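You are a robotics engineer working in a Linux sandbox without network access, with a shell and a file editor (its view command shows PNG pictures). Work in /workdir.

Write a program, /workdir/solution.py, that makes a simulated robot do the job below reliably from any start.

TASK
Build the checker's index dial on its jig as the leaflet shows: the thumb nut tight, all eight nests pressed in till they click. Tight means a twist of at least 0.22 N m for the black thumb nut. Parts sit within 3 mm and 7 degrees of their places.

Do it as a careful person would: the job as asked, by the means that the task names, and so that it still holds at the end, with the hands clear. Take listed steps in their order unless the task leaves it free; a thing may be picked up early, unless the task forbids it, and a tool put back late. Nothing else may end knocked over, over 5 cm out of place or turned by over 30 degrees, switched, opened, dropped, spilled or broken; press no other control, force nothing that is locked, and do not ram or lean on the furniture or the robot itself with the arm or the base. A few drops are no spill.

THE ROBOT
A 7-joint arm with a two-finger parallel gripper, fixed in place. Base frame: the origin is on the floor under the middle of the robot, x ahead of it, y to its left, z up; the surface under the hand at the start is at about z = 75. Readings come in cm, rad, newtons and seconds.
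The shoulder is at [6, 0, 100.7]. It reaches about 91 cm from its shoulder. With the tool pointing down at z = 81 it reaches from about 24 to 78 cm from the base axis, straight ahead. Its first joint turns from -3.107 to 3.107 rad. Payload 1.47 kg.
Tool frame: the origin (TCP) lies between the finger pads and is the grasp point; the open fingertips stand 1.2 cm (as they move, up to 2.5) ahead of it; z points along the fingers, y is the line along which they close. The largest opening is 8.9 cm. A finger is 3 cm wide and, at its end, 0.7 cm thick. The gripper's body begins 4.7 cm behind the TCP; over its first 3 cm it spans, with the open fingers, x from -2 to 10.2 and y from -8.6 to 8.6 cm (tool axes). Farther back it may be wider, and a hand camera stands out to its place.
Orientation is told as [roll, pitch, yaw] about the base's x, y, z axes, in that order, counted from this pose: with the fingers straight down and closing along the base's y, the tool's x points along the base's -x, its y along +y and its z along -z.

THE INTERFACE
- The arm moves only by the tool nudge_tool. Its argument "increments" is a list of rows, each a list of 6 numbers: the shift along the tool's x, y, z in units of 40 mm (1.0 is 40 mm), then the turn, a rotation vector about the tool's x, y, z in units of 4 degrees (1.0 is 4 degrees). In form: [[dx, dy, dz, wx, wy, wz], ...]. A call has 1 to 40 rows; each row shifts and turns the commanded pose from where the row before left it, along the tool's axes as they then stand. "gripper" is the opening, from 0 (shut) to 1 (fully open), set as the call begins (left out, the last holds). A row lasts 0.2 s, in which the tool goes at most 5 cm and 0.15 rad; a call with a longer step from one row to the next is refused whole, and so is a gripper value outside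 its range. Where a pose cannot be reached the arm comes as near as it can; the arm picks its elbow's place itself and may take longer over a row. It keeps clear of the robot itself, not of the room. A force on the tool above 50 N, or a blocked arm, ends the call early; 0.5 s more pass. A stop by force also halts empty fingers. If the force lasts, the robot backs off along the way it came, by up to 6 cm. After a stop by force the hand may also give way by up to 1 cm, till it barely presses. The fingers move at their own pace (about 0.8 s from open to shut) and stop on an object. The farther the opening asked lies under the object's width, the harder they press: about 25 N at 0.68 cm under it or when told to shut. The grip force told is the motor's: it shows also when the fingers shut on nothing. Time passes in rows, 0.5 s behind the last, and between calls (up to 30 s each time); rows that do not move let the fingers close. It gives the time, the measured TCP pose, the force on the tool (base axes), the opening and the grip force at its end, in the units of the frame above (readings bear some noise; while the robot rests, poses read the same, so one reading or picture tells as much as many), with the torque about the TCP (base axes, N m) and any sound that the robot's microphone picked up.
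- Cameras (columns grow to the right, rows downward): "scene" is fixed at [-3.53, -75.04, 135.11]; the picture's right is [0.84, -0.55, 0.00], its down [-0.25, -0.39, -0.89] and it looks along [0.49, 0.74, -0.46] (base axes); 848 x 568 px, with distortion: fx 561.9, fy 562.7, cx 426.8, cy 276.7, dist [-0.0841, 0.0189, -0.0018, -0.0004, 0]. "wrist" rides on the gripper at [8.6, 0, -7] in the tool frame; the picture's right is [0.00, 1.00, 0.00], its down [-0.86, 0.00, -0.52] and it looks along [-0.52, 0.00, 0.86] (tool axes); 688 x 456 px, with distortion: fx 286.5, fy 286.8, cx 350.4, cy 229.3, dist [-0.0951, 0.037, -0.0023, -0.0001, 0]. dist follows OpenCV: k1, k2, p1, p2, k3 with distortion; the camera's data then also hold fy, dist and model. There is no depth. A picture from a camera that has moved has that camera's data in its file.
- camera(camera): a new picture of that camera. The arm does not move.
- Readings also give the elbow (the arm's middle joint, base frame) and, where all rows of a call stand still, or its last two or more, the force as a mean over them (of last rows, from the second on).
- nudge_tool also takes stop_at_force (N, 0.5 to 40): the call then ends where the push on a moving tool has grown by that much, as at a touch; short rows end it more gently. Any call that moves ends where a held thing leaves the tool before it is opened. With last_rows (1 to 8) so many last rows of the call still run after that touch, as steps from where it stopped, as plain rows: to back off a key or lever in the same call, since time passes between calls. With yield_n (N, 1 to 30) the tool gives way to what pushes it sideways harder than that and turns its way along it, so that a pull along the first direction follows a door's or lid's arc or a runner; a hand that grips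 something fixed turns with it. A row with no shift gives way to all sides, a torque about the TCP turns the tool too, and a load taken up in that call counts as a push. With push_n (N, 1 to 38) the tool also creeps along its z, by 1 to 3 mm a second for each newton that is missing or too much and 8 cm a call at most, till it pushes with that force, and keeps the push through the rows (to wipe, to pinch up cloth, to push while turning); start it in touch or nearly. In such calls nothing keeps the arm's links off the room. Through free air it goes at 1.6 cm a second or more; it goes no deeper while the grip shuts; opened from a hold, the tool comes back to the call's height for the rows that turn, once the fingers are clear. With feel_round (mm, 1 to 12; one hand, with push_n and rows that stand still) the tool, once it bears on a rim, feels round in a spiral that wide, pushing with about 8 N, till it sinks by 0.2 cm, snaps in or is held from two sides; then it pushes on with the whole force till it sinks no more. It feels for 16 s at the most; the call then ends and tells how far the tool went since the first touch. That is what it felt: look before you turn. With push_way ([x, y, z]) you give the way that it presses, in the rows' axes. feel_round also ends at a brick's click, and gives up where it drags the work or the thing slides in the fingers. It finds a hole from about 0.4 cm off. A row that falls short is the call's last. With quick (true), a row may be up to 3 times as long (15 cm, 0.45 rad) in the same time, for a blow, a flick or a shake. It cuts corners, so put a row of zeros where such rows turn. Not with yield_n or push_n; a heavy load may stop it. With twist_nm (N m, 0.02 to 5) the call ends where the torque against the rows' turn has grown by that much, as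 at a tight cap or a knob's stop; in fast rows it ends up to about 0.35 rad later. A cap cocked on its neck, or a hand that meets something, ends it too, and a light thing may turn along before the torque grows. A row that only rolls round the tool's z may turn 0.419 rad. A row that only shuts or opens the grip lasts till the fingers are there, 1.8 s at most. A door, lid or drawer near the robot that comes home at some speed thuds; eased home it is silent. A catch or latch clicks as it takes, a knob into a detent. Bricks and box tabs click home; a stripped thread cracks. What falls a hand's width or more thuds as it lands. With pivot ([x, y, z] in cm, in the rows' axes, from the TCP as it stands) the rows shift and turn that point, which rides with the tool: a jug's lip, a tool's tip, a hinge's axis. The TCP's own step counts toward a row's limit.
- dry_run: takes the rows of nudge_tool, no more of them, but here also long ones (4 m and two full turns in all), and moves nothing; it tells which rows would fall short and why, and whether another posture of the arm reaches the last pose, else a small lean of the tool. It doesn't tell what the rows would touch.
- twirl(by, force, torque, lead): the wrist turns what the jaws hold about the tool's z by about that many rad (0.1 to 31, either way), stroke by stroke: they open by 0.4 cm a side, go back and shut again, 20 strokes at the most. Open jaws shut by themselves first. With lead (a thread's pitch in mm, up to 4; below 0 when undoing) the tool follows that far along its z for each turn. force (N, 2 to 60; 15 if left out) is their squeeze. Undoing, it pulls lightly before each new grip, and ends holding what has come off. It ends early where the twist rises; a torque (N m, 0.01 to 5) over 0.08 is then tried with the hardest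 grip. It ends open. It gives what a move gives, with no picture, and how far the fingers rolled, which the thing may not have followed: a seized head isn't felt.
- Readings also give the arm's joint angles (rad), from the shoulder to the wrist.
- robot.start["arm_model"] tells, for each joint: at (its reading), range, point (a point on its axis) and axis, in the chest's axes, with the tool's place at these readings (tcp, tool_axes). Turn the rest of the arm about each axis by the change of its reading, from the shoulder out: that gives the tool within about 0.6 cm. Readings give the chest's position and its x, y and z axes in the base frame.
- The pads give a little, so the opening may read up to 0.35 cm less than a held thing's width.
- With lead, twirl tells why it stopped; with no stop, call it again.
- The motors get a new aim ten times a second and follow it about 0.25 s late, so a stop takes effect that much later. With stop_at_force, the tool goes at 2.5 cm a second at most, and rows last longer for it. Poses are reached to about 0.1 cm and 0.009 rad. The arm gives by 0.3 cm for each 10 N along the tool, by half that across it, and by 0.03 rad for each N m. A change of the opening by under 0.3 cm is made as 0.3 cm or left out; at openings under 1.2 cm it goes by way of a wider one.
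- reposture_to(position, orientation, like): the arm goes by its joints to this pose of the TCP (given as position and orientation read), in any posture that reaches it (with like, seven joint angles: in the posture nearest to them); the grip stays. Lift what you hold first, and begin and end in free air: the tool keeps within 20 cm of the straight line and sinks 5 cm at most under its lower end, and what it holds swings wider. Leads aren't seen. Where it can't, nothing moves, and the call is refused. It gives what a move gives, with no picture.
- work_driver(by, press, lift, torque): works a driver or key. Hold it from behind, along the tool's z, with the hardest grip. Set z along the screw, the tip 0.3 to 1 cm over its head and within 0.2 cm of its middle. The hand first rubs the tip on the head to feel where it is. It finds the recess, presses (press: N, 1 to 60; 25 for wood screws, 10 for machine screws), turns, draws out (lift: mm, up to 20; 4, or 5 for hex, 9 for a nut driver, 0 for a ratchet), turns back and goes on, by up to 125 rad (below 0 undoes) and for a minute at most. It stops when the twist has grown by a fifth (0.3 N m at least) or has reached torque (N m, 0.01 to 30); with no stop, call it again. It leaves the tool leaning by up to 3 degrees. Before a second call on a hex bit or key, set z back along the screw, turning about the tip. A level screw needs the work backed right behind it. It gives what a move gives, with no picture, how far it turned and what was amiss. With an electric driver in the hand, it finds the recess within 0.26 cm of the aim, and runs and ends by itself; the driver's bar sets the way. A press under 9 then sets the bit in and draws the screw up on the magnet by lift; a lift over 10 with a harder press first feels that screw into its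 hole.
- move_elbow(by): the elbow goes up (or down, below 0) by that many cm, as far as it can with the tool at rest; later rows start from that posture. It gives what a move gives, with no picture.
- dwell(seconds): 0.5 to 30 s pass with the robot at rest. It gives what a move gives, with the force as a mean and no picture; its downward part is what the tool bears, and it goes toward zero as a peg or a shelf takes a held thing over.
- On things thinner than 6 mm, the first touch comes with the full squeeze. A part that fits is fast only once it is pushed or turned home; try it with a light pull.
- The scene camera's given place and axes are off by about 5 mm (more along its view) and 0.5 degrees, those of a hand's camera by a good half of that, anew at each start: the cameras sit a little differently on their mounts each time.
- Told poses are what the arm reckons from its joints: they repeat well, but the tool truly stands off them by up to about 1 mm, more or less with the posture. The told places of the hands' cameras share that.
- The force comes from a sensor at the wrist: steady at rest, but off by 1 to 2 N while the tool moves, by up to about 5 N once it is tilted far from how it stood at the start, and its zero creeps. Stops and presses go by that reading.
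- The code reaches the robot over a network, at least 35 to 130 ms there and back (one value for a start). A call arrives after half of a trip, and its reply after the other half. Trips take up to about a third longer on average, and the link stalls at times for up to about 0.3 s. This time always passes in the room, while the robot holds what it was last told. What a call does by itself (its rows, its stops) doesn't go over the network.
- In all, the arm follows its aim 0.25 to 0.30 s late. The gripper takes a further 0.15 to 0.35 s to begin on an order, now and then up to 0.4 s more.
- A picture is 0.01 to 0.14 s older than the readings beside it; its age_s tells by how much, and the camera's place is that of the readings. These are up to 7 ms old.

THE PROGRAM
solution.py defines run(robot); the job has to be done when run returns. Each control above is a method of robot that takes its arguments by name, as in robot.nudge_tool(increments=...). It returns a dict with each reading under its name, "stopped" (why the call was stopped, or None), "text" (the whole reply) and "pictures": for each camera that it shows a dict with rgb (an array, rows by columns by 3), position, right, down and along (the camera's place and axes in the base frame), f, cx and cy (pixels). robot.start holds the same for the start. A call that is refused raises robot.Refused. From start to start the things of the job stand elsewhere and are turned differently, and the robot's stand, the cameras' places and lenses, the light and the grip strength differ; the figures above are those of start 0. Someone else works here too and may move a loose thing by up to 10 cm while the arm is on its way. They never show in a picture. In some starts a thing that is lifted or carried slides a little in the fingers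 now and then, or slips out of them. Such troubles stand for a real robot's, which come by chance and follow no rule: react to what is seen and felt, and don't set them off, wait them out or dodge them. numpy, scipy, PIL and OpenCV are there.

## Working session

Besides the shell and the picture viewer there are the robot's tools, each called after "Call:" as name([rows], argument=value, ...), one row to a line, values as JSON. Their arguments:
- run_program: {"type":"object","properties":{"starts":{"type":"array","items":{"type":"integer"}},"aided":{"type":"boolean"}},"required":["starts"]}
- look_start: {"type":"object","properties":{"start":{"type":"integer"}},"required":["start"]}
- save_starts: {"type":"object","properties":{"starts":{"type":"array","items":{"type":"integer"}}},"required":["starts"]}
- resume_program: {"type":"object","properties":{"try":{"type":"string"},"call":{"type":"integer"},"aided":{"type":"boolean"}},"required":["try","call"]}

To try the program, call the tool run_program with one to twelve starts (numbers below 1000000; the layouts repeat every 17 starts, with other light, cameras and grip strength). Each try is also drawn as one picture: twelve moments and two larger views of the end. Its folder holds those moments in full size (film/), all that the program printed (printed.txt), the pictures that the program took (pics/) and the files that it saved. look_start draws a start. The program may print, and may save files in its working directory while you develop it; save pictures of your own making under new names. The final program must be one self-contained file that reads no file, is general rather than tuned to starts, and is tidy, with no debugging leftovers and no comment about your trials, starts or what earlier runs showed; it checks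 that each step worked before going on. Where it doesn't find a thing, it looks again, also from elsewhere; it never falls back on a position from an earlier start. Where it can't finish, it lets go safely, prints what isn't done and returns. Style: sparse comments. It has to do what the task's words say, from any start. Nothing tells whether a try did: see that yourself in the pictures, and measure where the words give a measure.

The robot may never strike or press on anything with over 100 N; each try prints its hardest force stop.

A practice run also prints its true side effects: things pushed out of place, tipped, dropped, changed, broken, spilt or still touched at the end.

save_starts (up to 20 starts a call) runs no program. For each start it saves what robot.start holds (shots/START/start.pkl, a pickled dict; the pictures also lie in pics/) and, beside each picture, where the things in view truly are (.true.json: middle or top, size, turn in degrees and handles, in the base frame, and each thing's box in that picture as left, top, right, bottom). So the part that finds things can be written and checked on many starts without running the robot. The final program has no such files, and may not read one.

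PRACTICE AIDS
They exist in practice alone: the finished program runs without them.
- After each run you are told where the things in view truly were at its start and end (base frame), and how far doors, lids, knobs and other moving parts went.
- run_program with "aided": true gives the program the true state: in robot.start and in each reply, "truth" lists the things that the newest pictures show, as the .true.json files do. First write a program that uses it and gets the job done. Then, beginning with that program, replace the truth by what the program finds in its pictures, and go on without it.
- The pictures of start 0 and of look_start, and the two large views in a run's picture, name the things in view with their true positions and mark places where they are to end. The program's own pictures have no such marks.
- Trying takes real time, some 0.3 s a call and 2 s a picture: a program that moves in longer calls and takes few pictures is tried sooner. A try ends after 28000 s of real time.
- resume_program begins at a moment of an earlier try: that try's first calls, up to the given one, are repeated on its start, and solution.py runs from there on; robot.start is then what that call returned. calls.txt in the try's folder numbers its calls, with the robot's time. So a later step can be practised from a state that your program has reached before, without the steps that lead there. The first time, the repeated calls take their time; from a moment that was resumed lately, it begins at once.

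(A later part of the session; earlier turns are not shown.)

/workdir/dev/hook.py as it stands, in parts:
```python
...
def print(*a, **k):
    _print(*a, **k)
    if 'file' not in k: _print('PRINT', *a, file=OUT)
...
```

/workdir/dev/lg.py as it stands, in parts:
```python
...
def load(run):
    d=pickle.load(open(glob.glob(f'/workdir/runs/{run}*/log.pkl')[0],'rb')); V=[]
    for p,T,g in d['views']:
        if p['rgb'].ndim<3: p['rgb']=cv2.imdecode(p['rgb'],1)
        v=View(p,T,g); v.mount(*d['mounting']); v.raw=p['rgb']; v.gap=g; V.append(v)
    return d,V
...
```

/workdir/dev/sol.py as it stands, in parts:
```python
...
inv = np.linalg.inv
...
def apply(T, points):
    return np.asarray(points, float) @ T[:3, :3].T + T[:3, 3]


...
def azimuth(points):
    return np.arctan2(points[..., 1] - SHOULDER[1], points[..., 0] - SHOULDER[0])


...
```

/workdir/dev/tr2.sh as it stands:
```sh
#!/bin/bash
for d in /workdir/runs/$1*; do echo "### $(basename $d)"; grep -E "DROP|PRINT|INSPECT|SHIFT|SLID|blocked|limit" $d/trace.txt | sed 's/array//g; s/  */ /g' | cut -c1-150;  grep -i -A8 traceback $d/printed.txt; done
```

Call:
run_program(starts=[17,18,19,20,21,22,23,24], aided=true)

```text
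start 17: the program ran to its end; ended at 1015 s after 547 calls; force stops 0; side effects: none; picture: runs/029_start17/film.png
truly, at the start (base frame, cm): bronze thrust ring middle [27.2, -2.9, 75.5], turned -61.0 degrees; dial hub middle [27.3, 12.1, 76.2], turned 32.0 degrees; index dial middle [31.8, 33.0, 76.1], turned -91.0 degrees; steel clamp ring middle [44.5, 21.8, 75.5], turned 93.0 degrees; steel dowel middle [44.5, -17.0, 77.4], turned -58.0 degrees; steel dowel middle [46.8, -20.7, 77.4], turned -58.0 degrees; yellow reject gate middle [58.6, -33.9, 76.0], turned 24.0 degrees; red nest middle [26.9, -15.9, 76.3], turned -91.0 degrees; red nest middle [26.8, -21.1, 76.3], turned -91.0 degrees; red nest middle [26.7, -26.3, 76.3], turned -91.0 degrees; red nest middle [26.6, -31.5, 76.3], turned -91.0 degrees; red nest middle [32.3, -16.0, 76.3], turned -91.0 degrees; red nest middle [32.2, -21.2, 76.3], turned -91.0 degrees; red nest middle [32.1, -26.4, 76.3], turned -91.0 degrees; red nest middle [32.0, -31.6, 76.3], turned -91.0 degrees; black thumb nut middle [50.4, 48.5, 76.1], turned 122.0 degrees
truly, at the end (base frame, cm): index dial middle [39.8, 9.0, 81.5], turned -91.0 degrees; steel clamp ring middle [39.8, 9.1, 83.1], turned 91.0 degrees; yellow reject gate middle [38.7, 0.8, 83.7], turned -90.0 degrees; red nest middle [45.7, 6.4, 81.4], turned -48.0 degrees; red nest middle [42.4, 14.9, 81.4], turned -52.0 degrees; red nest middle [34.0, 11.6, 81.4], turned -138.0 degrees; red nest middle [37.2, 3.2, 81.4], turned -76.0 degrees; red nest middle [42.1, 3.0, 81.4], turned -78.0 degrees; red nest middle [45.8, 11.3, 81.4], turned -33.0 degrees; red nest middle [37.5, 15.0, 81.4], turned -122.0 degrees; red nest middle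 [33.8, 6.7, 81.4], turned -122.0 degrees; black thumb nut middle [39.8, 9.0, 84.7], turned 98.0 degrees; dowel holder middle [45.7, -18.8, 75.9], turned -58.0 degrees; leaflet middle [60.1, 21.4, 88.3], turned -91.0 degrees; nest tray middle [29.5, -23.8, 75.7], turned -91.0 degrees
The index dial is built.

start 18: the program ran to its end; ended at 4088 s after 2488 calls; force stops 1, the hardest at 50 N; side effects: none; picture: runs/029_start18/film.png
truly, at the start (base frame, cm): bronze thrust ring middle [22.1, 32.5, 75.5], turned 95.0 degrees; dial hub middle [24.0, 53.8, 76.2], turned -48.0 degrees; index dial middle [13.9, 44.8, 76.1], turned -43.0 degrees; steel clamp ring middle [8.7, 63.0, 75.5], turned -149.0 degrees; steel dowel middle [53.2, 28.5, 77.4], turned -44.0 degrees; steel dowel middle [56.3, 25.4, 77.4], turned -44.0 degrees; yellow reject gate middle [49.2, 36.7, 76.0], turned 7.0 degrees; red nest middle [44.7, 11.8, 76.3], turned -42.0 degrees; red nest middle [48.6, 8.3, 76.3], turned -42.0 degrees; red nest middle [52.5, 4.9, 76.3], turned -42.0 degrees; red nest middle [56.4, 1.4, 76.3], turned -42.0 degrees; red nest middle [48.3, 15.8, 76.3], turned -42.0 degrees; red nest middle [52.2, 12.4, 76.3], turned -42.0 degrees; red nest middle [56.1, 8.9, 76.3], turned -42.0 degrees; red nest middle [60.0, 5.4, 76.3], turned -42.0 degrees; black thumb nut middle [1.6, 52.6, 76.1], turned -157.0 degrees
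truly, at the end (base frame, cm): bronze thrust ring middle [32.4, 38.1, 77.5], turned 94.0 degrees; index dial middle [32.4, 38.1, 81.5], turned -45.0 degrees; steel clamp ring middle [32.4, 38.1, 83.1], turned -149.0 degrees; yellow reject gate middle [37.5, 31.5, 83.7], turned -45.0 degrees; red nest middle [38.3, 40.6, 81.4], turned 7.0 degrees; red nest middle [29.9, 44.0, 81.4], turned 4.0 degrees; red nest middle [26.5, 35.6, 81.4], turned -23.0 degrees; red nest middle [34.9, 32.2, 81.4], turned -41.0 degrees; red nest middle [38.3, 35.7, 81.4], turned -23.0 degrees; red nest middle [34.8, 44.0, 81.4], turned -41.0 degrees; red nest middle [26.5, 40.5, 81.4], turned -70.0 degrees; red nest middle [30.0, 32.2, 81.4], turned -71.0 degrees; black thumb nut middle [32.4, 38.0, 84.7], turned 172.0 degrees; dowel holder middle [54.7, 26.9, 75.9], turned -44.0 degrees; nest tray middle [52.4, 8.6, 75.7], turned -42.0 degrees
dowel 1 in the hub: the part slipped out of the fingers
dowel 1 in the hub: the part is not where it was
dowel 1 in the hub: there is no room for the hand
dowel 1 in the hub: there is no room for the hand
dowel 1 in the hub: the hand was held up on its way
dowel 2 in the hub: the part is not in sight
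dowel 2 in the hub: the part is not in sight
dowel 2 in the hub: the part is not in sight
dowel 2 in the hub: the part slipped out of the fingers
The index dial is built.

start 19: the program ran to its end; ended at 1058 s after 553 calls; force stops 0; side effects: none; picture: runs/029_start19/film.png
truly, at the start (base frame, cm): bronze thrust ring middle [46.3, 5.8, 75.5], turned -21.0 degrees; dial hub middle [29.2, -0.1, 76.2], turned 29.0 degrees; index dial middle [31.7, 14.7, 76.1], turned -96.0 degrees; steel clamp ring middle [39.8, 31.2, 75.5], turned -161.0 degrees; steel dowel middle [48.7, -29.9, 77.4], turned -90.0 degrees; steel dowel middle [48.7, -34.3, 77.4], turned -90.0 degrees; yellow reject gate middle [45.9, -42.1, 76.0], turned -173.0 degrees; red nest middle [27.8, -25.9, 76.3], turned -91.0 degrees; red nest middle [27.7, -31.1, 76.3], turned -91.0 degrees; red nest middle [27.7, -36.3, 76.3], turned -91.0 degrees; red nest middle [27.6, -41.5, 76.3], turned -91.0 degrees; red nest middle [33.2, -25.9, 76.3], turned -91.0 degrees; red nest middle [33.1, -31.1, 76.3], turned -91.0 degrees; red nest middle [33.1, -36.3, 76.3], turned -91.0 degrees; red nest middle [33.0, -41.5, 76.3], turned -91.0 degrees; black thumb nut middle [46.0, 20.0, 76.1], turned -143.0 degrees
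truly, at the end (base frame, cm): index dial middle [39.9, -5.9, 81.5], turned -91.0 degrees; steel clamp ring middle [39.8, -6.0, 83.1], turned -162.0 degrees; yellow reject gate middle [38.7, -14.2, 83.7], turned -90.0 degrees; red nest middle [45.7, -8.5, 81.4], turned -44.0 degrees; red nest middle [42.4, -0.1, 81.4], turned -46.0 degrees; red nest middle [34.0, -3.4, 81.4], turned -74.0 degrees; red nest middle [37.3, -11.8, 81.4], turned -92.0 degrees; red nest middle [42.2, -11.9, 81.4], turned -78.0 degrees; red nest middle [45.8, -3.6, 81.4], turned -90.0 degrees; red nest middle [37.5, 0.0, 81.4], turned -121.0 degrees; red nest middle [33.9, -8.3, 81.4], turned -122.0 degrees; black thumb nut middle [39.8, -6.0, 84.7], turned 173.0 degrees; nest tray middle [30.4, -33.7, 75.7], turned -91.0 degrees; dowel holder middle [48.7, -32.1, 75.9], turned -90.0 degrees; leaflet middle [62.7, 9.0, 88.3], turned -90.0 degrees
The index dial is built.

start 20: the program ran to its end; ended at 1005 s after 527 calls; force stops 0; side effects: none; picture: runs/029_start20/film.png
truly, at the start (base frame, cm): bronze thrust ring middle [31.9, 17.1, 75.5], turned -40.0 degrees; dial hub middle [49.8, 25.1, 76.2], turned 153.0 degrees; index dial middle [34.7, 35.5, 76.1], turned -7.0 degrees; steel clamp ring middle [50.6, 50.4, 75.5], turned -71.0 degrees; steel dowel middle [54.6, -1.9, 77.4], turned -118.0 degrees; steel dowel middle [52.5, -5.8, 77.4], turned -118.0 degrees; yellow reject gate middle [67.8, -26.3, 76.0], turned 144.0 degrees; red nest middle [32.0, -11.4, 76.3], turned -90.0 degrees; red nest middle [32.1, -16.6, 76.3], turned -90.0 degrees; red nest middle [32.1, -21.8, 76.3], turned -90.0 degrees; red nest middle [32.1, -27.0, 76.3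], turned -90.0 degrees; red nest middle [37.4, -11.4, 76.3], turned -90.0 degrees; red nest middle [37.5, -16.6, 76.3], turned -90.0 degrees; red nest middle [37.5, -21.8, 76.3], turned -90.0 degrees; red nest middle [37.5, -27.0, 76.3], turned -90.0 degrees; black thumb nut middle [32.4, 51.8, 76.1], turned 151.0 degrees
truly, at the end (base frame, cm): index dial middle [44.8, 14.0, 81.5], turned -90.0 degrees; steel clamp ring middle [44.8, 14.0, 83.1], turned -86.0 degrees; yellow reject gate middle [43.8, 5.8, 83.7], turned -90.0 degrees; red nest middle [50.7, 11.6, 81.4], turned -45.0 degrees; red nest middle [47.3, 19.9, 81.4], turned -45.0 degrees; red nest middle [39.0, 16.5, 81.4], turned -75.0 degrees; red nest middle [42.4, 8.1, 81.4], turned -90.0 degrees; red nest middle [47.3, 8.1, 81.4], turned -76.0 degrees; red nest middle [50.8, 16.5, 81.4], turned -90.0 degrees; red nest middle [42.4, 20.0, 81.4], turned -120.0 degrees; red nest middle [38.9, 11.6, 81.4], turned -119.0 degrees; black thumb nut middle [44.8, 14.0, 84.7], turned 134.0 degrees; dowel holder middle [53.5, -3.9, 75.9], turned -118.0 degrees; nest tray middle [34.8, -19.2, 75.7], turned -90.0 degrees; leaflet middle [66.1, 27.2, 88.3], turned -89.0 degrees
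The index dial is built.

start 21: the program ran to its end; ended at 994 s after 518 calls; force stops 0; side effects: none; picture: runs/029_start21/film.png
truly, at the start (base frame, cm): bronze thrust ring middle [52.7, 39.0, 75.5], turned 31.0 degrees; dial hub middle [27.2, 56.4, 76.2], turned -108.0 degrees; index dial middle [12.4, 51.6, 76.1], turned -45.0 degrees; steel clamp ring middle [22.3, 39.7, 75.5], turned -158.0 degrees; steel dowel middle [54.2, 30.3, 77.4], turned -38.0 degrees; steel dowel middle [57.6, 27.6, 77.4], turned -38.0 degrees; yellow reject gate middle [72.2, 16.4, 76.0], turned -172.0 degrees; red nest middle [46.4, 14.9, 76.3], turned -37.0 degrees; red nest middle [50.5, 11.7, 76.3], turned -37.0 degrees; red nest middle [54.7, 8.6, 76.3], turned -37.0 degrees; red nest middle [58.8, 5.4, 76.3], turned -37.0 degrees; red nest middle [49.7, 19.2, 76.3], turned -37.0 degrees; red nest middle [53.8, 16.0, 76.3], turned -37.0 degrees; red nest middle [57.9, 12.8, 76.3], turned -37.0 degrees; red nest middle [62.1, 9.7, 76.3], turned -37.0 degrees; black thumb nut middle [20.2, 66.6, 76.1], turned -169.0 degrees
truly, at the end (base frame, cm): index dial middle [35.9, 41.6, 81.5], turned -45.0 degrees; steel clamp ring middle [35.9, 41.6, 83.1], turned 172.0 degrees; yellow reject gate middle [41.0, 35.0, 83.7], turned -45.0 degrees; red nest middle [41.8, 44.1, 81.4], turned -8.0 degrees; red nest middle [33.4, 47.5, 81.4], turned -7.0 degrees; red nest middle [30.0, 39.2, 81.4], turned -37.0 degrees; red nest middle [38.3, 35.7, 81.4], turned -53.0 degrees; red nest middle [41.8, 39.2, 81.4], turned -39.0 degrees; red nest middle [38.3, 47.5, 81.4], turned -37.0 degrees; red nest middle [30.0, 44.1, 81.4], turned -65.0 degrees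; red nest middle [33.4, 35.7, 81.4], turned -82.0 degrees; black thumb nut middle [35.9, 41.6, 84.7], turned 149.0 degrees; nest tray middle [54.2, 12.3, 75.7], turned -37.0 degrees; dowel holder middle [55.9, 28.9, 75.9], turned -38.0 degrees
The index dial is built.

start 22: the program ran to its end; ended at 1056 s after 556 calls; force stops 0; side effects: none; picture: runs/029_start22/film.png
truly, at the start (base frame, cm): bronze thrust ring middle [53.2, 2.9, 75.5], turned -17.0 degrees; dial hub middle [51.8, 30.5, 76.2], turned 172.0 degrees; index dial middle [36.1, 20.9, 76.1], turned -169.0 degrees; steel clamp ring middle [48.0, 39.0, 75.5], turned -19.0 degrees; steel dowel middle [55.6, -15.8, 77.4], turned -100.0 degrees; steel dowel middle [54.8, -20.1, 77.4], turned -100.0 degrees; yellow reject gate middle [53.3, -34.3, 76.0], turned -94.0 degrees; red nest middle [35.3, -21.6, 76.3], turned -91.0 degrees; red nest middle [35.2, -26.8, 76.3], turned -91.0 degrees; red nest middle [35.1, -32.0, 76.3], turned -91.0 degrees; red nest middle [35.0, -37.2, 76.3], turned -91.0 degrees; red nest middle [40.7, -21.7, 76.3], turned -91.0 degrees; red nest middle [40.6, -26.9, 76.3], turned -91.0 degrees; red nest middle [40.5, -32.1, 76.3], turned -91.0 degrees; red nest middle [40.4, -37.3, 76.3], turned -91.0 degrees; black thumb nut middle [39.6, 40.2, 76.1], turned 43.0 degrees
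truly, at the end (base frame, cm): index dial middle [44.8, -1.0, 81.5], turned -89.0 degrees; steel clamp ring middle [44.8, -0.9, 83.1], turned -17.0 degrees; yellow reject gate middle [43.8, -9.2, 83.7], turned -90.0 degrees; red nest middle [50.8, -3.4, 81.4], turned -46.0 degrees; red nest middle [47.2, 5.0, 81.4], turned -45.0 degrees; red nest middle [38.9, 1.4, 81.4], turned -75.0 degrees; red nest middle [42.5, -6.9, 81.4], turned -92.0 degrees; red nest middle [47.4, -6.9, 81.4], turned -77.0 degrees; red nest middle [50.7, 1.5, 81.4], turned -90.0 degrees; red nest middle [42.3, 4.9, 81.4], turned -120.0 degrees; red nest middle [38.9, -3.5, 81.4], turned -91.0 degrees; black thumb nut middle [44.8, -1.0, 84.7], turned 4.0 degrees; nest tray middle [37.9, -29.4, 75.7], turned -91.0 degrees; dowel holder middle [55.2, -18.0, 75.9], turned -100.0 degrees
The index dial is built.

start 23: the program ran to its end; ended at 1109 s after 578 calls; force stops 0; side effects: none; picture: runs/029_start23/film.png
truly, at the start (base frame, cm): bronze thrust ring middle [51.8, 14.0, 75.5], turned 165.0 degrees; dial hub middle [52.3, 25.9, 76.2], turned -165.0 degrees; index dial middle [35.5, 26.4, 76.1], turned -89.0 degrees; steel clamp ring middle [54.9, 44.4, 75.5], turned 152.0 degrees; steel dowel middle [53.6, -6.1, 77.4], turned -88.0 degrees; steel dowel middle [53.8, -10.5, 77.4], turned -88.0 degrees; yellow reject gate middle [61.1, -39.8, 76.0], turned 113.0 degrees; red nest middle [32.0, -20.6, 76.3], turned -79.0 degrees; red nest middle [33.0, -25.7, 76.3], turned -79.0 degrees; red nest middle [34.1, -30.8, 76.3], turned -79.0 degrees; red nest middle [35.1, -35.9, 76.3], turned -79.0 degrees; red nest middle [37.3, -19.6, 76.3], turned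 -79.0 degrees; red nest middle [38.3, -24.7, 76.3], turned -79.0 degrees; red nest middle [39.3, -29.8, 76.3], turned -79.0 degrees; red nest middle [40.4, -34.9, 76.3], turned -79.0 degrees; black thumb nut middle [39.7, 43.7, 76.1], turned -18.0 degrees
truly, at the end (base frame, cm): index dial middle [44.8, 4.0, 81.5], turned -88.0 degrees; steel clamp ring middle [44.8, 4.0, 83.1], turned 154.0 degrees; yellow reject gate middle [43.8, -4.2, 83.7], turned -90.0 degrees; red nest middle [50.8, 1.8, 81.4], turned -47.0 degrees; red nest middle [47.1, 10.0, 81.4], turned -48.0 degrees; red nest middle [38.8, 6.3, 81.4], turned -77.0 degrees; red nest middle [42.6, -2.0, 81.4], turned -92.0 degrees; red nest middle [47.5, -1.8, 81.4], turned -79.0 degrees; red nest middle [50.7, 6.7, 81.4], turned -93.0 degrees; red nest middle [42.2, 9.9, 81.4], turned -125.0 degrees; red nest middle [39.0, 1.4, 81.4], turned -90.0 degrees; black thumb nut middle [44.8, 4.0, 84.7], turned -54.0 degrees; dowel holder middle [53.7, -8.3, 75.9], turned -88.0 degrees; nest tray middle [36.2, -27.8, 75.7], turned -79.0 degrees
The index dial is built.

start 24: the program ran to its end; ended at 1147 s after 625 calls; force stops 0; side effects: none; picture: runs/029_start24/film.png
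truly, at the start (base frame, cm): bronze thrust ring middle [56.7, 21.7, 75.5], turned 81.0 degrees; dial hub middle [56.0, 40.3, 76.2], turned -12.0 degrees; index dial middle [41.5, 28.6, 76.1], turned -96.0 degrees; steel clamp ring middle [42.8, 47.8, 75.5], turned 148.0 degrees; steel dowel middle [56.5, -16.6, 77.4], turned -86.0 degrees; steel dowel middle [56.9, -21.0, 77.4], turned -86.0 degrees; yellow reject gate middle [55.8, -30.2, 76.0], turned 169.0 degrees; red nest middle [37.9, -13.8, 76.3], turned -94.0 degrees; red nest middle [37.6, -19.0, 76.3], turned -94.0 degrees; red nest middle [37.2, -24.2, 76.3], turned -94.0 degrees; red nest middle [36.9, -29.4, 76.3], turned -94.0 degrees; red nest middle [43.3, -14.2, 76.3], turned -94.0 degrees; red nest middle [42.9, -19.3, 76.3], turned -94.0 degrees; red nest middle [42.6, -24.5, 76.3], turned -94.0 degrees; red nest middle [42.2, -29.7, 76.3], turned -94.0 degrees; black thumb nut middle [58.2, 51.5, 76.1], turned 12.0 degrees
truly, at the end (base frame, cm): bronze thrust ring middle [49.8, 9.1, 77.5], turned 79.0 degrees; index dial middle [49.9, 9.0, 81.5], turned -90.0 degrees; steel clamp ring middle [49.7, 9.0, 83.1], turned 145.0 degrees; yellow reject gate middle [48.7, 0.8, 83.7], turned -90.0 degrees; red nest middle [55.8, 6.5, 81.4], turned -51.0 degrees; red nest middle [52.3, 14.9, 81.4], turned -50.0 degrees; red nest middle [44.0, 11.5, 81.4], turned -78.0 degrees; red nest middle [47.4, 3.1, 81.4], turned -97.0 degrees; red nest middle [52.3, 3.1, 81.4], turned -81.0 degrees; red nest middle [55.8, 11.4, 81.4], turned -95.0 degrees; red nest middle [47.5, 14.9, 81.4], turned -124.0 degrees; red nest middle [43.9, 6.6, 81.4], turned -131.0 degrees; black thumb nut middle [49.8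, 9.0, 84.7], turned -18.0 degrees; nest tray middle [40.1, -21.8, 75.7], turned -94.0 degrees; dowel holder middle [56.7, -18.9, 75.9], turned -86.0 degrees
The index dial is built.
```

```bash
cd /workdir; dev/tr2.sh 029 | grep -v "^### .*start18" | head -70; echo; sed -n '/== dowel 1/,/== dial/p' runs/029_start18/trace.txt | grep -v INSPECT.*0.00 | sed 's/array//g; s/  */ /g' | cut -c1-170
```

```text
### 029_start17
PRINT The index dial is built.
PRINT dowel 1 in the hub: the part slipped out of the fingers
 INSPECT #38 dowel 0.44 (([5.16, 2.94, 1.77]), 81, True) ('steel dowel', ([ 0.06, 0.22, -0.17]), 90)
 INSPECT #41 dowel 0.00 None None
 INSPECT #44 dowel 0.00 None None
 INSPECT #47 dowel 0.19 (([ 3.43, -4.11, 1.61]), 86, True) ('bronze thrust ring', ([0.48, 5.37, 0.89]), 0)
 INSPECT #50 dowel 0.19 (([-16.14, -8.22, 4.13]), 5, True) ('index dial', ([-1.29, 1.12, -3.03]), 0)
 SHIFT to [ 16. -10. 0.39] tilt [81. 90.]
PRINT dowel 1 in the hub: the part is not where it was
 INSPECT #68 dowel 0.48 (([5.13, 2.79, 1.79]), 84, True) ('steel dowel', ([ 0.09, 0.1 , -0.19]), 90)
 INSPECT #71 dowel 0.00 None None
 INSPECT #74 dowel 0.20 (([-5.72, -3.04, 1.04]), 80, True) ('bronze thrust ring', ([ 6.18, -1.86, 1.46]), 0)
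 INSPECT #77 dowel 0.00 None None
 INSPECT #80 dowel 0.13 (([-17.83, -10.63, 1.18]), 87, True) ('index dial', ([ 1.6 , 1.62, -0.08]), 0)
PRINT dowel 1 in the hub: there is no room for the hand
 INSPECT #98 dowel 0.43 (([5.12, 2.76, 1.68]), 84, True) ('steel dowel', ([ 0.12, 0.11, -0.08]), 90)
 INSPECT #101 dowel 0.38 (([5.04, 2.77, 1.6 ]), 90, True) ('steel dowel', ([ 0.16, 0.05, -0. ]), 90)
 INSPECT #104 dowel 0.00 None None
 INSPECT #107 dowel 0.00 None None
 INSPECT #110 dowel 0.17 (([-17.29, -11.23, 1.44]), 79, True) ('index dial', ([ 1.65, 2.43, -0.34]), 0)
PRINT dowel 1 in the hub: there is no room for the hand
 INSPECT #128 dowel 0.44 (([5.18, 2.76, 1.57]), 89, True) ('steel dowel', ([0.07, 0.15, 0.03]), 90)
 INSPECT #131 dowel 0.38 (([5.16, 2.95, 1.75]), 85, True) ('steel dowel', ([-0.05, 0.01, -0.15]), 90)
 INSPECT #134 dowel 0.00 None None
 INSPECT #137 dowel 0.00 None None
 INSPECT #140 dowel 0.00 None None
 ! 1543.3 None stopped in row 3: the force on the tool passed its limit at gap 2.4
PRINT dowel 1 in the hub: the hand was held up on its way
 INSPECT #158 dowel 0.43 (([5.19, 2.76, 1.6 ]), 87, True) ('steel dowel', ([ 0.07, 0.16, -0. ]), 90)
 INSPECT #161 dowel 0.00 None None
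 INSPECT #164 dowel 0.00 None None
 INSPECT #167 dowel 0.20 (([-19.97, -10.23, 1.36]), 85, True) ('index dial', ([ 2.83, -0.17, -0.26]), 0)
 INSPECT #170 dowel 0.15 (([-15.36, -15.96, 0.79]), 79, True) ('index dial', ([3.64, 7.13, 0.31]), 0)
PRINT dowel 2 in the hub: the part is not in sight
 INSPECT #191 dowel 0.44 (([5.2 , 2.76, 1.57]), 87, True) ('steel dowel', ([0.06, 0.17, 0.03]), 90)
 INSPECT #194 dowel 0.00 None None
 INSPECT #197 dowel 0.21 (([-20.67, -9.4 , 2.06]), 61, True) ('index dial', ([ 2.74, -1.26, -0.96]), 0)
PRINT dowel 2 in the hub: the part is not in sight
 INSPECT #216 dowel 0.41 (([5.26, 2.81, 1.59]), 90, True) ('steel dowel', ([-0.01, 0.18, 0.01]), 90)
 INSPECT #219 dowel 0.00 None None
 INSPECT #222 dowel 0.18 (([-10.57, -4.43, 0.36]), 85, True) ('index dial', ([-7.91, 2.39, 0.74]), 0)
 INSPECT #225 dowel 0.00 (([43.6 , 20.1 , 0.81]), 77, True) ('red nest', ([-17.44, -15.99, 0.49]), 0)
 INSPECT #228 dowel 0.00 None None
PRINT dowel 2 in the hub: the part is not in sight
 INSPECT #247 dowel 0.52 (([5.16, 2.75, 1.56]), 89, True) ('steel dowel', ([0.09, 0.15, 0.04]), 90)
 INSPECT #250 dowel 0.00 None None
 INSPECT #253 dowel 0.00 None None
 INSPECT #256 dowel 0.00 None None
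 INSPECT #259 dowel 0.00 None None
 SHIFT to [ 16. -10. 0.39] tilt [89. 90.]
PRINT dowel 2 in the hub: the part slipped out of the fingers
 INSPECT #277 dowel 0.53 (([ 2.54, -6.71, 0.52]), 89, True) ('steel dowel', ([-0.15, -0.03, -0.12]), 90)
 INSPECT #280 dowel 0.00 None None
 INSPECT #283 dowel 0.08 (([-4.04, 4.56, 1. ]), 85, True) ('bronze thrust ring', ([-0.39, -6.04, 1.5 ]), 0)
 INSPECT #286 dowel 0.00 None None
 INSPECT #289 dowel 0.06 (([-15.81, -16.08, 0.53]), 74, True) ('index dial', ([4.04, 6.9 , 0.57]), 0)
 hand #292 0.97 SLID [ 0.17 -0.36 -0.15] [-0. 4.7 0. ] err [-0.21 0.37 0.05] tilt 1
PRINT The index dial is built.
### 029_start19
PRINT The index dial is built.
### 029_start20
 hand #22 0.86 SLID [ 0.41 0.04 -0.23] [ 0. 9.3 -0. ] err [-0.18 -0.05 0.2 ] tilt 0
PRINT The index dial is built.
### 029_start21
 hand #27 0.93 SLID [-0.06 -0.01 0.71] [ 0. -0.9 0.2] err [-0.13 0.05 0.02] tilt 0
 hand #43 1.00 SLID [-0.04 -0. 0.23] [-0. -1.2 -0. ] err [ 0.11 0.05 -0.07] tilt 0
PRINT The index dial is built.
### 029_start22
PRINT The index dial is built.

== dowel 1 in the hub t=212.4
 pick [21.46 7.93 0.5 ] turn [299. -8.]
 fit sight #22 dowel block 0.97 [-0.01 0.05 0. ] [ 0. 0. -0.]
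 fit sight #22 dowel block 0.97 [ 0.07 -0.02 0. ] [ 0. 0. -0.1]
 held [-0.39 0. 4.43] 0.8
 ! 235.8 None stopped in row 4: the held thing left the tool; the commande gap 0.0
PRINT dowel 1 in the hub: the part slipped out of the fingers
 PUT BACK 235.8 [ 0.58 0.77 12.43] 0.0
 touch -0.83
survey 29 [('nest ', 52.4, 8.7), ('dial', 13.9, 44.9), ('gate', 51.8, 38.1), ('dowel', 54.8, 27.0), ('dowel', 53.2, 28.5), ('dowel', 56.3, 25.4), ('nest', 60.0, 5.5), ('n
 INSPECT #38 dowel 0.44 (([5.16, 2.94, 1.77]), 81, True) ('steel dowel', ([ 0.06, 0.22, -0.17]), 90)
 INSPECT #47 dowel 0.19 (([ 3.43, -4.11, 1.61]), 86, True) ('bronze thrust ring', ([0.48, 5.37, 0.89]), 0)
 INSPECT #50 dowel 0.19 (([-16.14, -8.22, 4.13]), 5, True) ('index dial', ([-1.29, 1.12, -3.03]), 0)
== dowel 1 in the hub t=567.3
 SHIFT to [ 16. -10. 0.39] tilt [81. 90.]
 pick [7.01 3.25 1.48] turn [96. -0.]
 release None [0.2, 0.3, 1.3]
 ! 589.3 None stopped in row 3: the held thing left the tool; the commande gap 0.0
 held None 0.0
PRINT dowel 1 in the hub: the part is not where it was
 PUT BACK 590.4 None 0.0
 touch -0.92
survey 60 [('nest ', 52.4, 8.7), ('dial', 13.9, 44.9), ('gate', 51.8, 38.1), ('dowel', 54.8, 27.0), ('dowel', 53.2, 28.5), ('dowel', 56.3, 25.4), ('nest', 60.0, 5.4), ('n
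 INSPECT #68 dowel 0.48 (([5.13, 2.79, 1.79]), 84, True) ('steel dowel', ([ 0.09, 0.1 , -0.19]), 90)
 INSPECT #74 dowel 0.20 (([-5.72, -3.04, 1.04]), 80, True) ('bronze thrust ring', ([ 6.18, -1.86, 1.46]), 0)
 INSPECT #80 dowel 0.13 (([-17.83, -10.63, 1.18]), 87, True) ('index dial', ([ 1.6 , 1.62, -0.08]), 0)
== dowel 1 in the hub t=933.5
PRINT dowel 1 in the hub: there is no room for the hand
 PUT BACK 933.5 None 8.9
 touch -0.91
survey 89 [('nest ', 52.4, 8.7), ('dial', 13.9, 44.9), ('gate', 51.8, 38.1), ('dowel', 54.8, 27.0), ('dowel', 53.2, 28.5), ('dowel', 56.3, 25.4), ('nest', 52.3, 12.4), ('
 INSPECT #98 dowel 0.43 (([5.12, 2.76, 1.68]), 84, True) ('steel dowel', ([ 0.12, 0.11, -0.08]), 90)
 INSPECT #101 dowel 0.38 (([5.04, 2.77, 1.6 ]), 90, True) ('steel dowel', ([ 0.16, 0.05, -0. ]), 90)
 INSPECT #110 dowel 0.17 (([-17.29, -11.23, 1.44]), 79, True) ('index dial', ([ 1.65, 2.43, -0.34]), 0)
== dowel 1 in the hub t=1254.0
PRINT dowel 1 in the hub: there is no room for the hand
 PUT BACK 1254.0 None 8.9
 touch -0.84
survey 119 [('nest ', 52.4, 8.7), ('dial', 13.9, 44.9), ('gate', 51.8, 38.1), ('dowel', 54.8, 27.0), ('dowel', 53.2, 28.5), ('dowel', 56.3, 25.4), ('nest', 48.4, 15.9), (
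 INSPECT #128 dowel 0.44 (([5.18, 2.76, 1.57]), 89, True) ('steel dowel', ([0.07, 0.15, 0.03]), 90)
 INSPECT #131 dowel 0.38 (([5.16, 2.95, 1.75]), 85, True) ('steel dowel', ([-0.05, 0.01, -0.15]), 90)
== dowel 1 in the hub t=1536.0
 pick [21.45 7.95 0.5 ] turn [299. -8.]
 ! 1543.3 None stopped in row 3: the force on the tool passed its limit at gap 2.4
PRINT dowel 1 in the hub: the hand was held up on its way
 PUT BACK 1544.3 None 2.94
 touch -0.81
survey 148 [('nest ', 52.4, 8.6), ('dial', 13.9, 44.9), ('gate', 51.8, 38.0), ('dowel', 54.8, 26.9), ('dowel', 53.2, 28.4), ('dowel', 56.3, 25.4), ('nest', 56.4, 1.4), ('
 INSPECT #158 dowel 0.43 (([5.19, 2.76, 1.6 ]), 87, True) ('steel dowel', ([ 0.07, 0.16, -0. ]), 90)
 INSPECT #167 dowel 0.20 (([-19.97, -10.23, 1.36]), 85, True) ('index dial', ([ 2.83, -0.17, -0.26]), 0)
 INSPECT #170 dowel 0.15 (([-15.36, -15.96, 0.79]), 79, True) ('index dial', ([3.64, 7.13, 0.31]), 0)
== dowel 1 in the hub t=1878.7
 pick [21.48 7.9 0.5 ] turn [299. -8.]
 fit sight #173 dowel block 0.97 [-0.01 0.06 0. ] [ 0. 0. -0.]
 fit sight #173 dowel block 0.97 [-0. 0.06 0. ] [ 0. 0. -0.1]
 release None [0.1, 0.6, 0.1]
 held None 0.0
 pick [25.88 7.97 0.5 ] turn [65. -8.]
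 fit sight #174 dowel block 1.00 [ 0.04 -0.02 0. ] [ 0. 0. -0.]
 fit sight #174 dowel block 1.00 [-0.02 0.04 0. ] [ 0. 0. -0.]
 held [-0.48 0. 4.39] 0.8
 hand #175 0.92 kept [-0.02 -0. 0. ] [-0. 1.5 -0. ] err [ 0.06 -0.03 -0.03] tilt 0
 release [-1.96 0.02 3.97] [0.3, 0.8, -0.1]
 touch -0.01
== dowel 2 in the hub t=1973.4
PRINT dowel 2 in the hub: the part is not in sight
 PUT BACK 1973.4 None 0.0
 touch -0.85
survey 181 [('nest ', 52.4, 8.5), ('dial', 13.9, 44.9), ('gate', 51.8, 38.1), ('dowel', 54.7, 26.9), ('dowel', 53.2, 28.4), ('dowel', 56.3, 25.4), ('nest', 52.2, 12.3), (
 INSPECT #191 dowel 0.44 (([5.2 , 2.76, 1.57]), 87, True) ('steel dowel', ([0.06, 0.17, 0.03]), 90)
 INSPECT #197 dowel 0.21 (([-20.67, -9.4 , 2.06]), 61, True) ('index dial', ([ 2.74, -1.26, -0.96]), 0)
== dowel 2 in the hub t=2222.1
 pick [21.48 7.89 0.5 ] turn [15. -8.]
 fit sight #200 dowel block 1.00 [0. 0.03 0. ] [ 0. 0. -0.2]
 fit sight #200 dowel block 1.00 [-0.13 0.03 0. ] [ 0. 0. -0.2]
 release None [-0.1, 0.7, -0.3]
 held None 0.0
 pick [25.88 7.96 0.5 ] turn [65. -8.]
 fit sight #201 dowel block 1.00 [ 0.04 -0.01 0. ] [0. 0. 0.1]
 fit sight #201 dowel block 1.00 [-0.03 0.07 0. ] [0. 0. 0.2]
 release None [0.0, 0.5, -0.2]
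 held None 0.0
PRINT dowel 2 in the hub: the part is not in sight
 PUT BACK 2267.6 None 0.0
 touch -0.81
survey 207 [('nest ', 52.4, 8.7), ('dial', 13.9, 44.9), ('gate', 51.8, 38.1), ('dowel', 54.8, 27.0), ('dowel', 53.2, 28.5), ('dowel', 56.4, 25.4), ('nest', 48.4, 15.9), (
 INSPECT #216 dowel 0.41 (([5.26, 2.81, 1.59]), 90, True) ('steel dowel', ([-0.01, 0.18, 0.01]), 90)
 INSPECT #222 dowel 0.18 (([-10.57, -4.43, 0.36]), 85, True) ('index dial', ([-7.91, 2.39, 0.74]), 0)
== dowel 2 in the hub t=2615.0
 pick [21.45 7.95 0.5 ] turn [15. -8.]
 fit sight #231 dowel block 1.00 [-0.01 -0.01 0. ] [ 0. 0. -0.3]
 fit sight #231 dowel block 1.00 [-0.08 0.06 0. ] [ 0. 0. -0.2]
 release None [-0.6, 0.8, -0.6]
 held None 0.0
 pick [25.85 8.03 0.5 ] turn [65. -8.]
 fit sight #232 dowel block 1.00 [-0. 0. 0.] [0. 0. 0.1]
 fit sight #232 dowel block 1.00 [0.01 0. 0. ] [0. 0. 0.2]
 release None [-0.3, 0.7, -0.5]
 held None 0.0
PRINT dowel 2 in the hub: the part is not in sight
 PUT BACK 2650.7 None 0.0
 touch -0.91
survey 238 [('nest ', 52.4, 8.7), ('dial', 13.9, 44.9), ('gate', 51.8, 38.1), ('dowel', 54.8, 27.0), ('dowel', 53.2, 28.5), ('dowel', 56.3, 25.4), ('nest', 48.6, 8.4), ('
 INSPECT #247 dowel 0.52 (([5.16, 2.75, 1.56]), 89, True) ('steel dowel', ([0.09, 0.15, 0.04]), 90)
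== dowel 2 in the hub t=2957.3
 SHIFT to [ 16. -10. 0.39] tilt [89. 90.]
 pick [7.03 3.09 1.53] turn [96. 0.]
 held [2.17 0. 2.4 ] 0.8
 ! 2978.6 None stopped in row 1: the held thing left the tool; the commande gap 0.0
PRINT dowel 2 in the hub: the part slipped out of the fingers
 PUT BACK 2978.6 [10.64 -7.93 7.44] 0.0
 touch -0.83
survey 267 [('nest ', 52.4, 8.7), ('dial', 13.9, 44.8), ('gate', 51.9, 38.1), ('dowel', 54.8, 26.9), ('dowel', 53.2, 28.5), ('dowel', 56.3, 25.4), ('nest', 56.1, 8.9), ('
 INSPECT #277 dowel 0.53 (([ 2.54, -6.71, 0.52]), 89, True) ('steel dowel', ([-0.15, -0.03, -0.12]), 90)
 INSPECT #283 dowel 0.08 (([-4.04, 4.56, 1. ]), 85, True) ('bronze thrust ring', ([-0.39, -6.04, 1.5 ]), 0)
 INSPECT #289 dowel 0.06 (([-15.81, -16.08, 0.53]), 74, True) ('index dial', ([4.04, 6.9 , 0.57]), 0)
== dowel 2 in the hub t=3269.6
 pick [ 3.46 -5.05 0.48] turn [140. 50.]
 held [ 0.9 -0.01 5.04] 0.8
 hand #292 0.97 SLID [ 0.17 -0.36 -0.15] [-0. 4.7 0. ] err [-0.21 0.37 0.05] tilt 1
 caught [1.89 0.03 5.26]
 ! 3315.2 None stopped in row 3: it sank and bears again, or is held from t [0.04, 0.03, -2.34] gap 0.8
 felt 14 [2.22 0.11 2.71] [0.6, 0.6, 0.6]
 release [2.22 0.11 2.71] [0.6, 0.6, 0.6]
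 touch -0.01
== dial on the dowels t=3335.2
```

View /workdir/runs/029_start18/film.png

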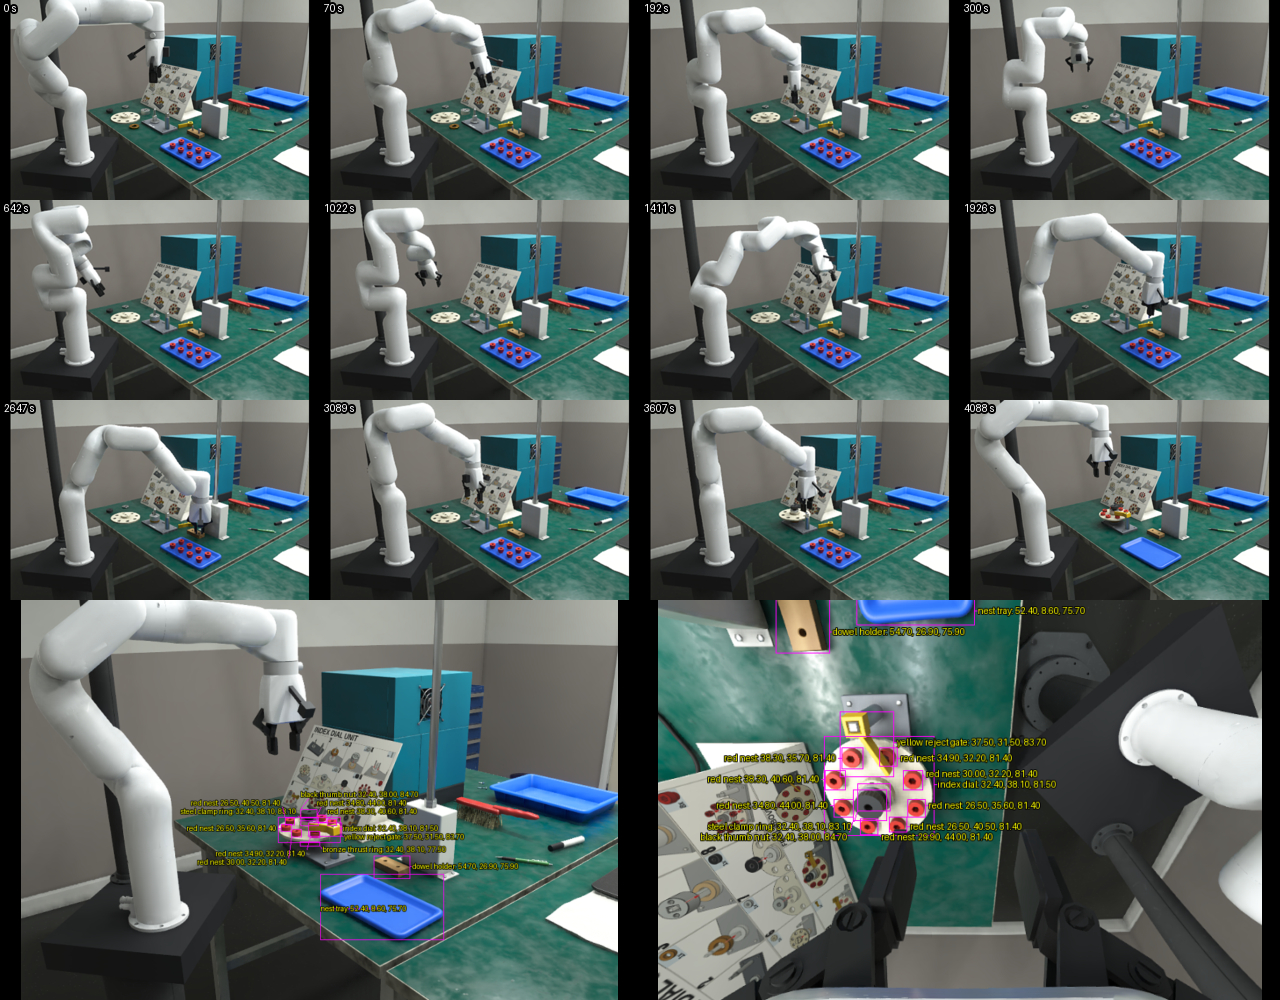

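```bash
cd /workdir && grep -n -E " 15(3[0-9]|4[0-9])\.[0-9]" runs/029_start18/calls.txt | cut -c1-160 | head -30; ls runs/029_start18 | head -50; cat > dev/t33.py <<'EOF'
from t16 import *
d=pickle.load(open('/workdir/runs/029_start18/log.pkl','rb')); J=np.array(d['joints']); jig=d['jig']
np.set_printoptions(precision=2)
for r in J[(J[:,0]>1520)&(J[:,0]<1552)]:
    s=r[8:14]; print(r[0],r[1:8],apply(inv(jig),s[:3]).round(1),np.degrees([s[3]-azimuth(s),s[4],s[5]]).round(),r[14:17])
print([(n,(inv(jig)@T)[:3,3].round(1)) for n,T in d['fixed'][:3]])
EOF
cd dev; python t33.py
```

```text
949:949 1531.6 s nudge_tool
950:950 1533.0 s nudge_tool
951:951 1534.5 s nudge_tool
952:952 1536.0 s nudge_tool
953:953 1536.1 s camera
954:954 1542.2 s nudge_tool
955:955 1543.3 s nudge_tool
956:956 1544.3 s nudge_tool
957:957 1546.2 s nudge_tool
958:958 1548.3 s nudge_tool
959:959 1549.3 s nudge_tool
calls.txt
film
film.png
log.pkl
pics
printed.txt
snap_0_101.pkl
snap_10_3758.pkl
snap_11_3807.pkl
snap_12_3887.pkl
snap_13_3945.pkl
snap_14_3995.pkl
snap_15_4048.pkl
snap_1_174.pkl
snap_2_1254.pkl
snap_2_1536.pkl
snap_2_1879.pkl
snap_2_212.pkl
snap_2_567.pkl
snap_2_934.pkl
snap_3_1973.pkl
snap_3_2222.pkl
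snap_3_2615.pkl
snap_3_2957.pkl
snap_3_3270.pkl
snap_4_3335.pkl
snap_5_3383.pkl
snap_6_3413.pkl
snap_7_3597.pkl
snap_8_3664.pkl
snap_9_3710.pkl
snap_r2_1254.pkl
snap_r2_1544.pkl
snap_r2_236.pkl
snap_r2_590.pkl
snap_r2_934.pkl
snap_r3_1973.pkl
snap_r3_2268.pkl
snap_r3_2651.pkl
snap_r3_2979.pkl
snap_t2_1254.pkl
snap_t2_567.pkl
snap_t2_934.pkl
snap_t3_2957.pkl
snap_t3_3270.pkl
solution.py
trace.txt
1520.1 [ 0.76 -0.13  0.09  2.48  0.01  0.8   1.37] [ 5.8 -6.8 12.5] [101.   0.  -0.] [0.9 0.5 0. ]
1521.2 [ 0.84 -0.01  0.18  2.26  0.    0.89  1.35] [-1.6 -2.6 15. ] [103.   0.  -0.] [1.1 0.6 0.6]
1522.7 [ 0.99  0.2   0.17  2.06 -0.04  0.89  1.52] [-9.8  0.9 13. ] [95.  0.  0.] [1.4 0.4 0.2]
1524.5 [ 0.96  0.17  0.23  2.12 -0.06  0.86  1.1 ] [-10.6  -0.8  12.4] [120.   0.   0.] [1.  0.5 0.3]
1525.6 [ 1.09  0.17  0.09  2.12 -0.02  0.86  1.07] [-10.7  -0.8  12.4] [120.   0.   0.] [0.6 0.4 0.2]
1527.2 [ 1.07  0.14  0.15  2.17 -0.04  0.83  0.64] [-11.5  -2.5  11.8] [145.   0.   0.] [1.  0.4 0.2]
1528.7 [ 1.04  0.13  0.21  2.22 -0.04  0.8   0.21] [-12.4  -4.2  11.1] [169.  -0.   0.] [0.8 0.7 0.6]
1529.7 [ 1.17  0.12  0.08  2.22 -0.01  0.8   0.2 ] [-12.4  -4.2  11.1] [169.  -0.   0.] [0.8 0.3 0.4]
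1531.6 [ 1.09  0.1   0.09  2.26 -0.01  0.78 -0.4 ] [-9.2 -3.6 10.8] [203.   0.   0.] [0.9 0.5 0.1]
1533.0 [ 1.01  0.09  0.1   2.29 -0.01  0.77 -1.  ] [-5.9 -3.1 10.5] [237.   0.  -0.] [0.9 0.8 0.5]
1534.5 [ 0.93  0.08  0.1   2.3  -0.01  0.76 -1.6 ] [-2.7 -2.6 10.2] [272.   0.   0.] [0.9 0.6 0.3]
1536.0 [ 0.86  0.08  0.1   2.32 -0.02  0.74 -2.18] [ 0.5 -2.2  9.8] [306.  -0.   0.] [1.  0.5 0.6]
1542.2 [ 0.86  0.09  0.11  2.31 -0.01  0.72 -2.19] [-0.3 -1.3 10. ] [306.  -1.   1.] [ 4.9 23.5 -6.8]
1543.3 [ 0.85  0.11  0.11  2.28  0.    0.73 -2.19] [ 0.3 -0.6 10.1] [305.  -0.   2.] [2.1 1.7 0.9]
1544.3 [ 0.85  0.09  0.11  2.31 -0.02  0.72 -2.17] [ 0.3 -1.  10.2] [305.  -1.   1.] [16.3 24.2 -8. ]
1546.2 [ 0.85  0.09  0.12  2.3  -0.03  0.72 -2.16] [ 0.1 -0.9 10.2] [305.  -1.   1.] [0.9 0.6 0.1]
1548.3 [ 0.84  0.02  0.12  2.29 -0.02  0.83 -2.18] [ 0.6 -2.3 12.8] [306.  -0.  -0.] [0.9 0.6 0.5]
1549.3 [ 0.84 -0.02  0.12  2.26 -0.01  0.9  -2.18] [ 0.6 -2.3 15.2] [306.  -0.  -0.] [0.7 0.5 0.2]
1550.8 [ 0.84 -0.02  0.12  2.26 -0.01  0.9  -2.18] [ 0.6 -2.3 15.2] [306.  -0.  -0.] [0.7 0.3 0.3]
[('jig', array([0., 0., 0.])), ('leaflet', array([-15. ,  13.6,   0. ])), ('mast', array([28. , 13.4,  0. ]))]
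```

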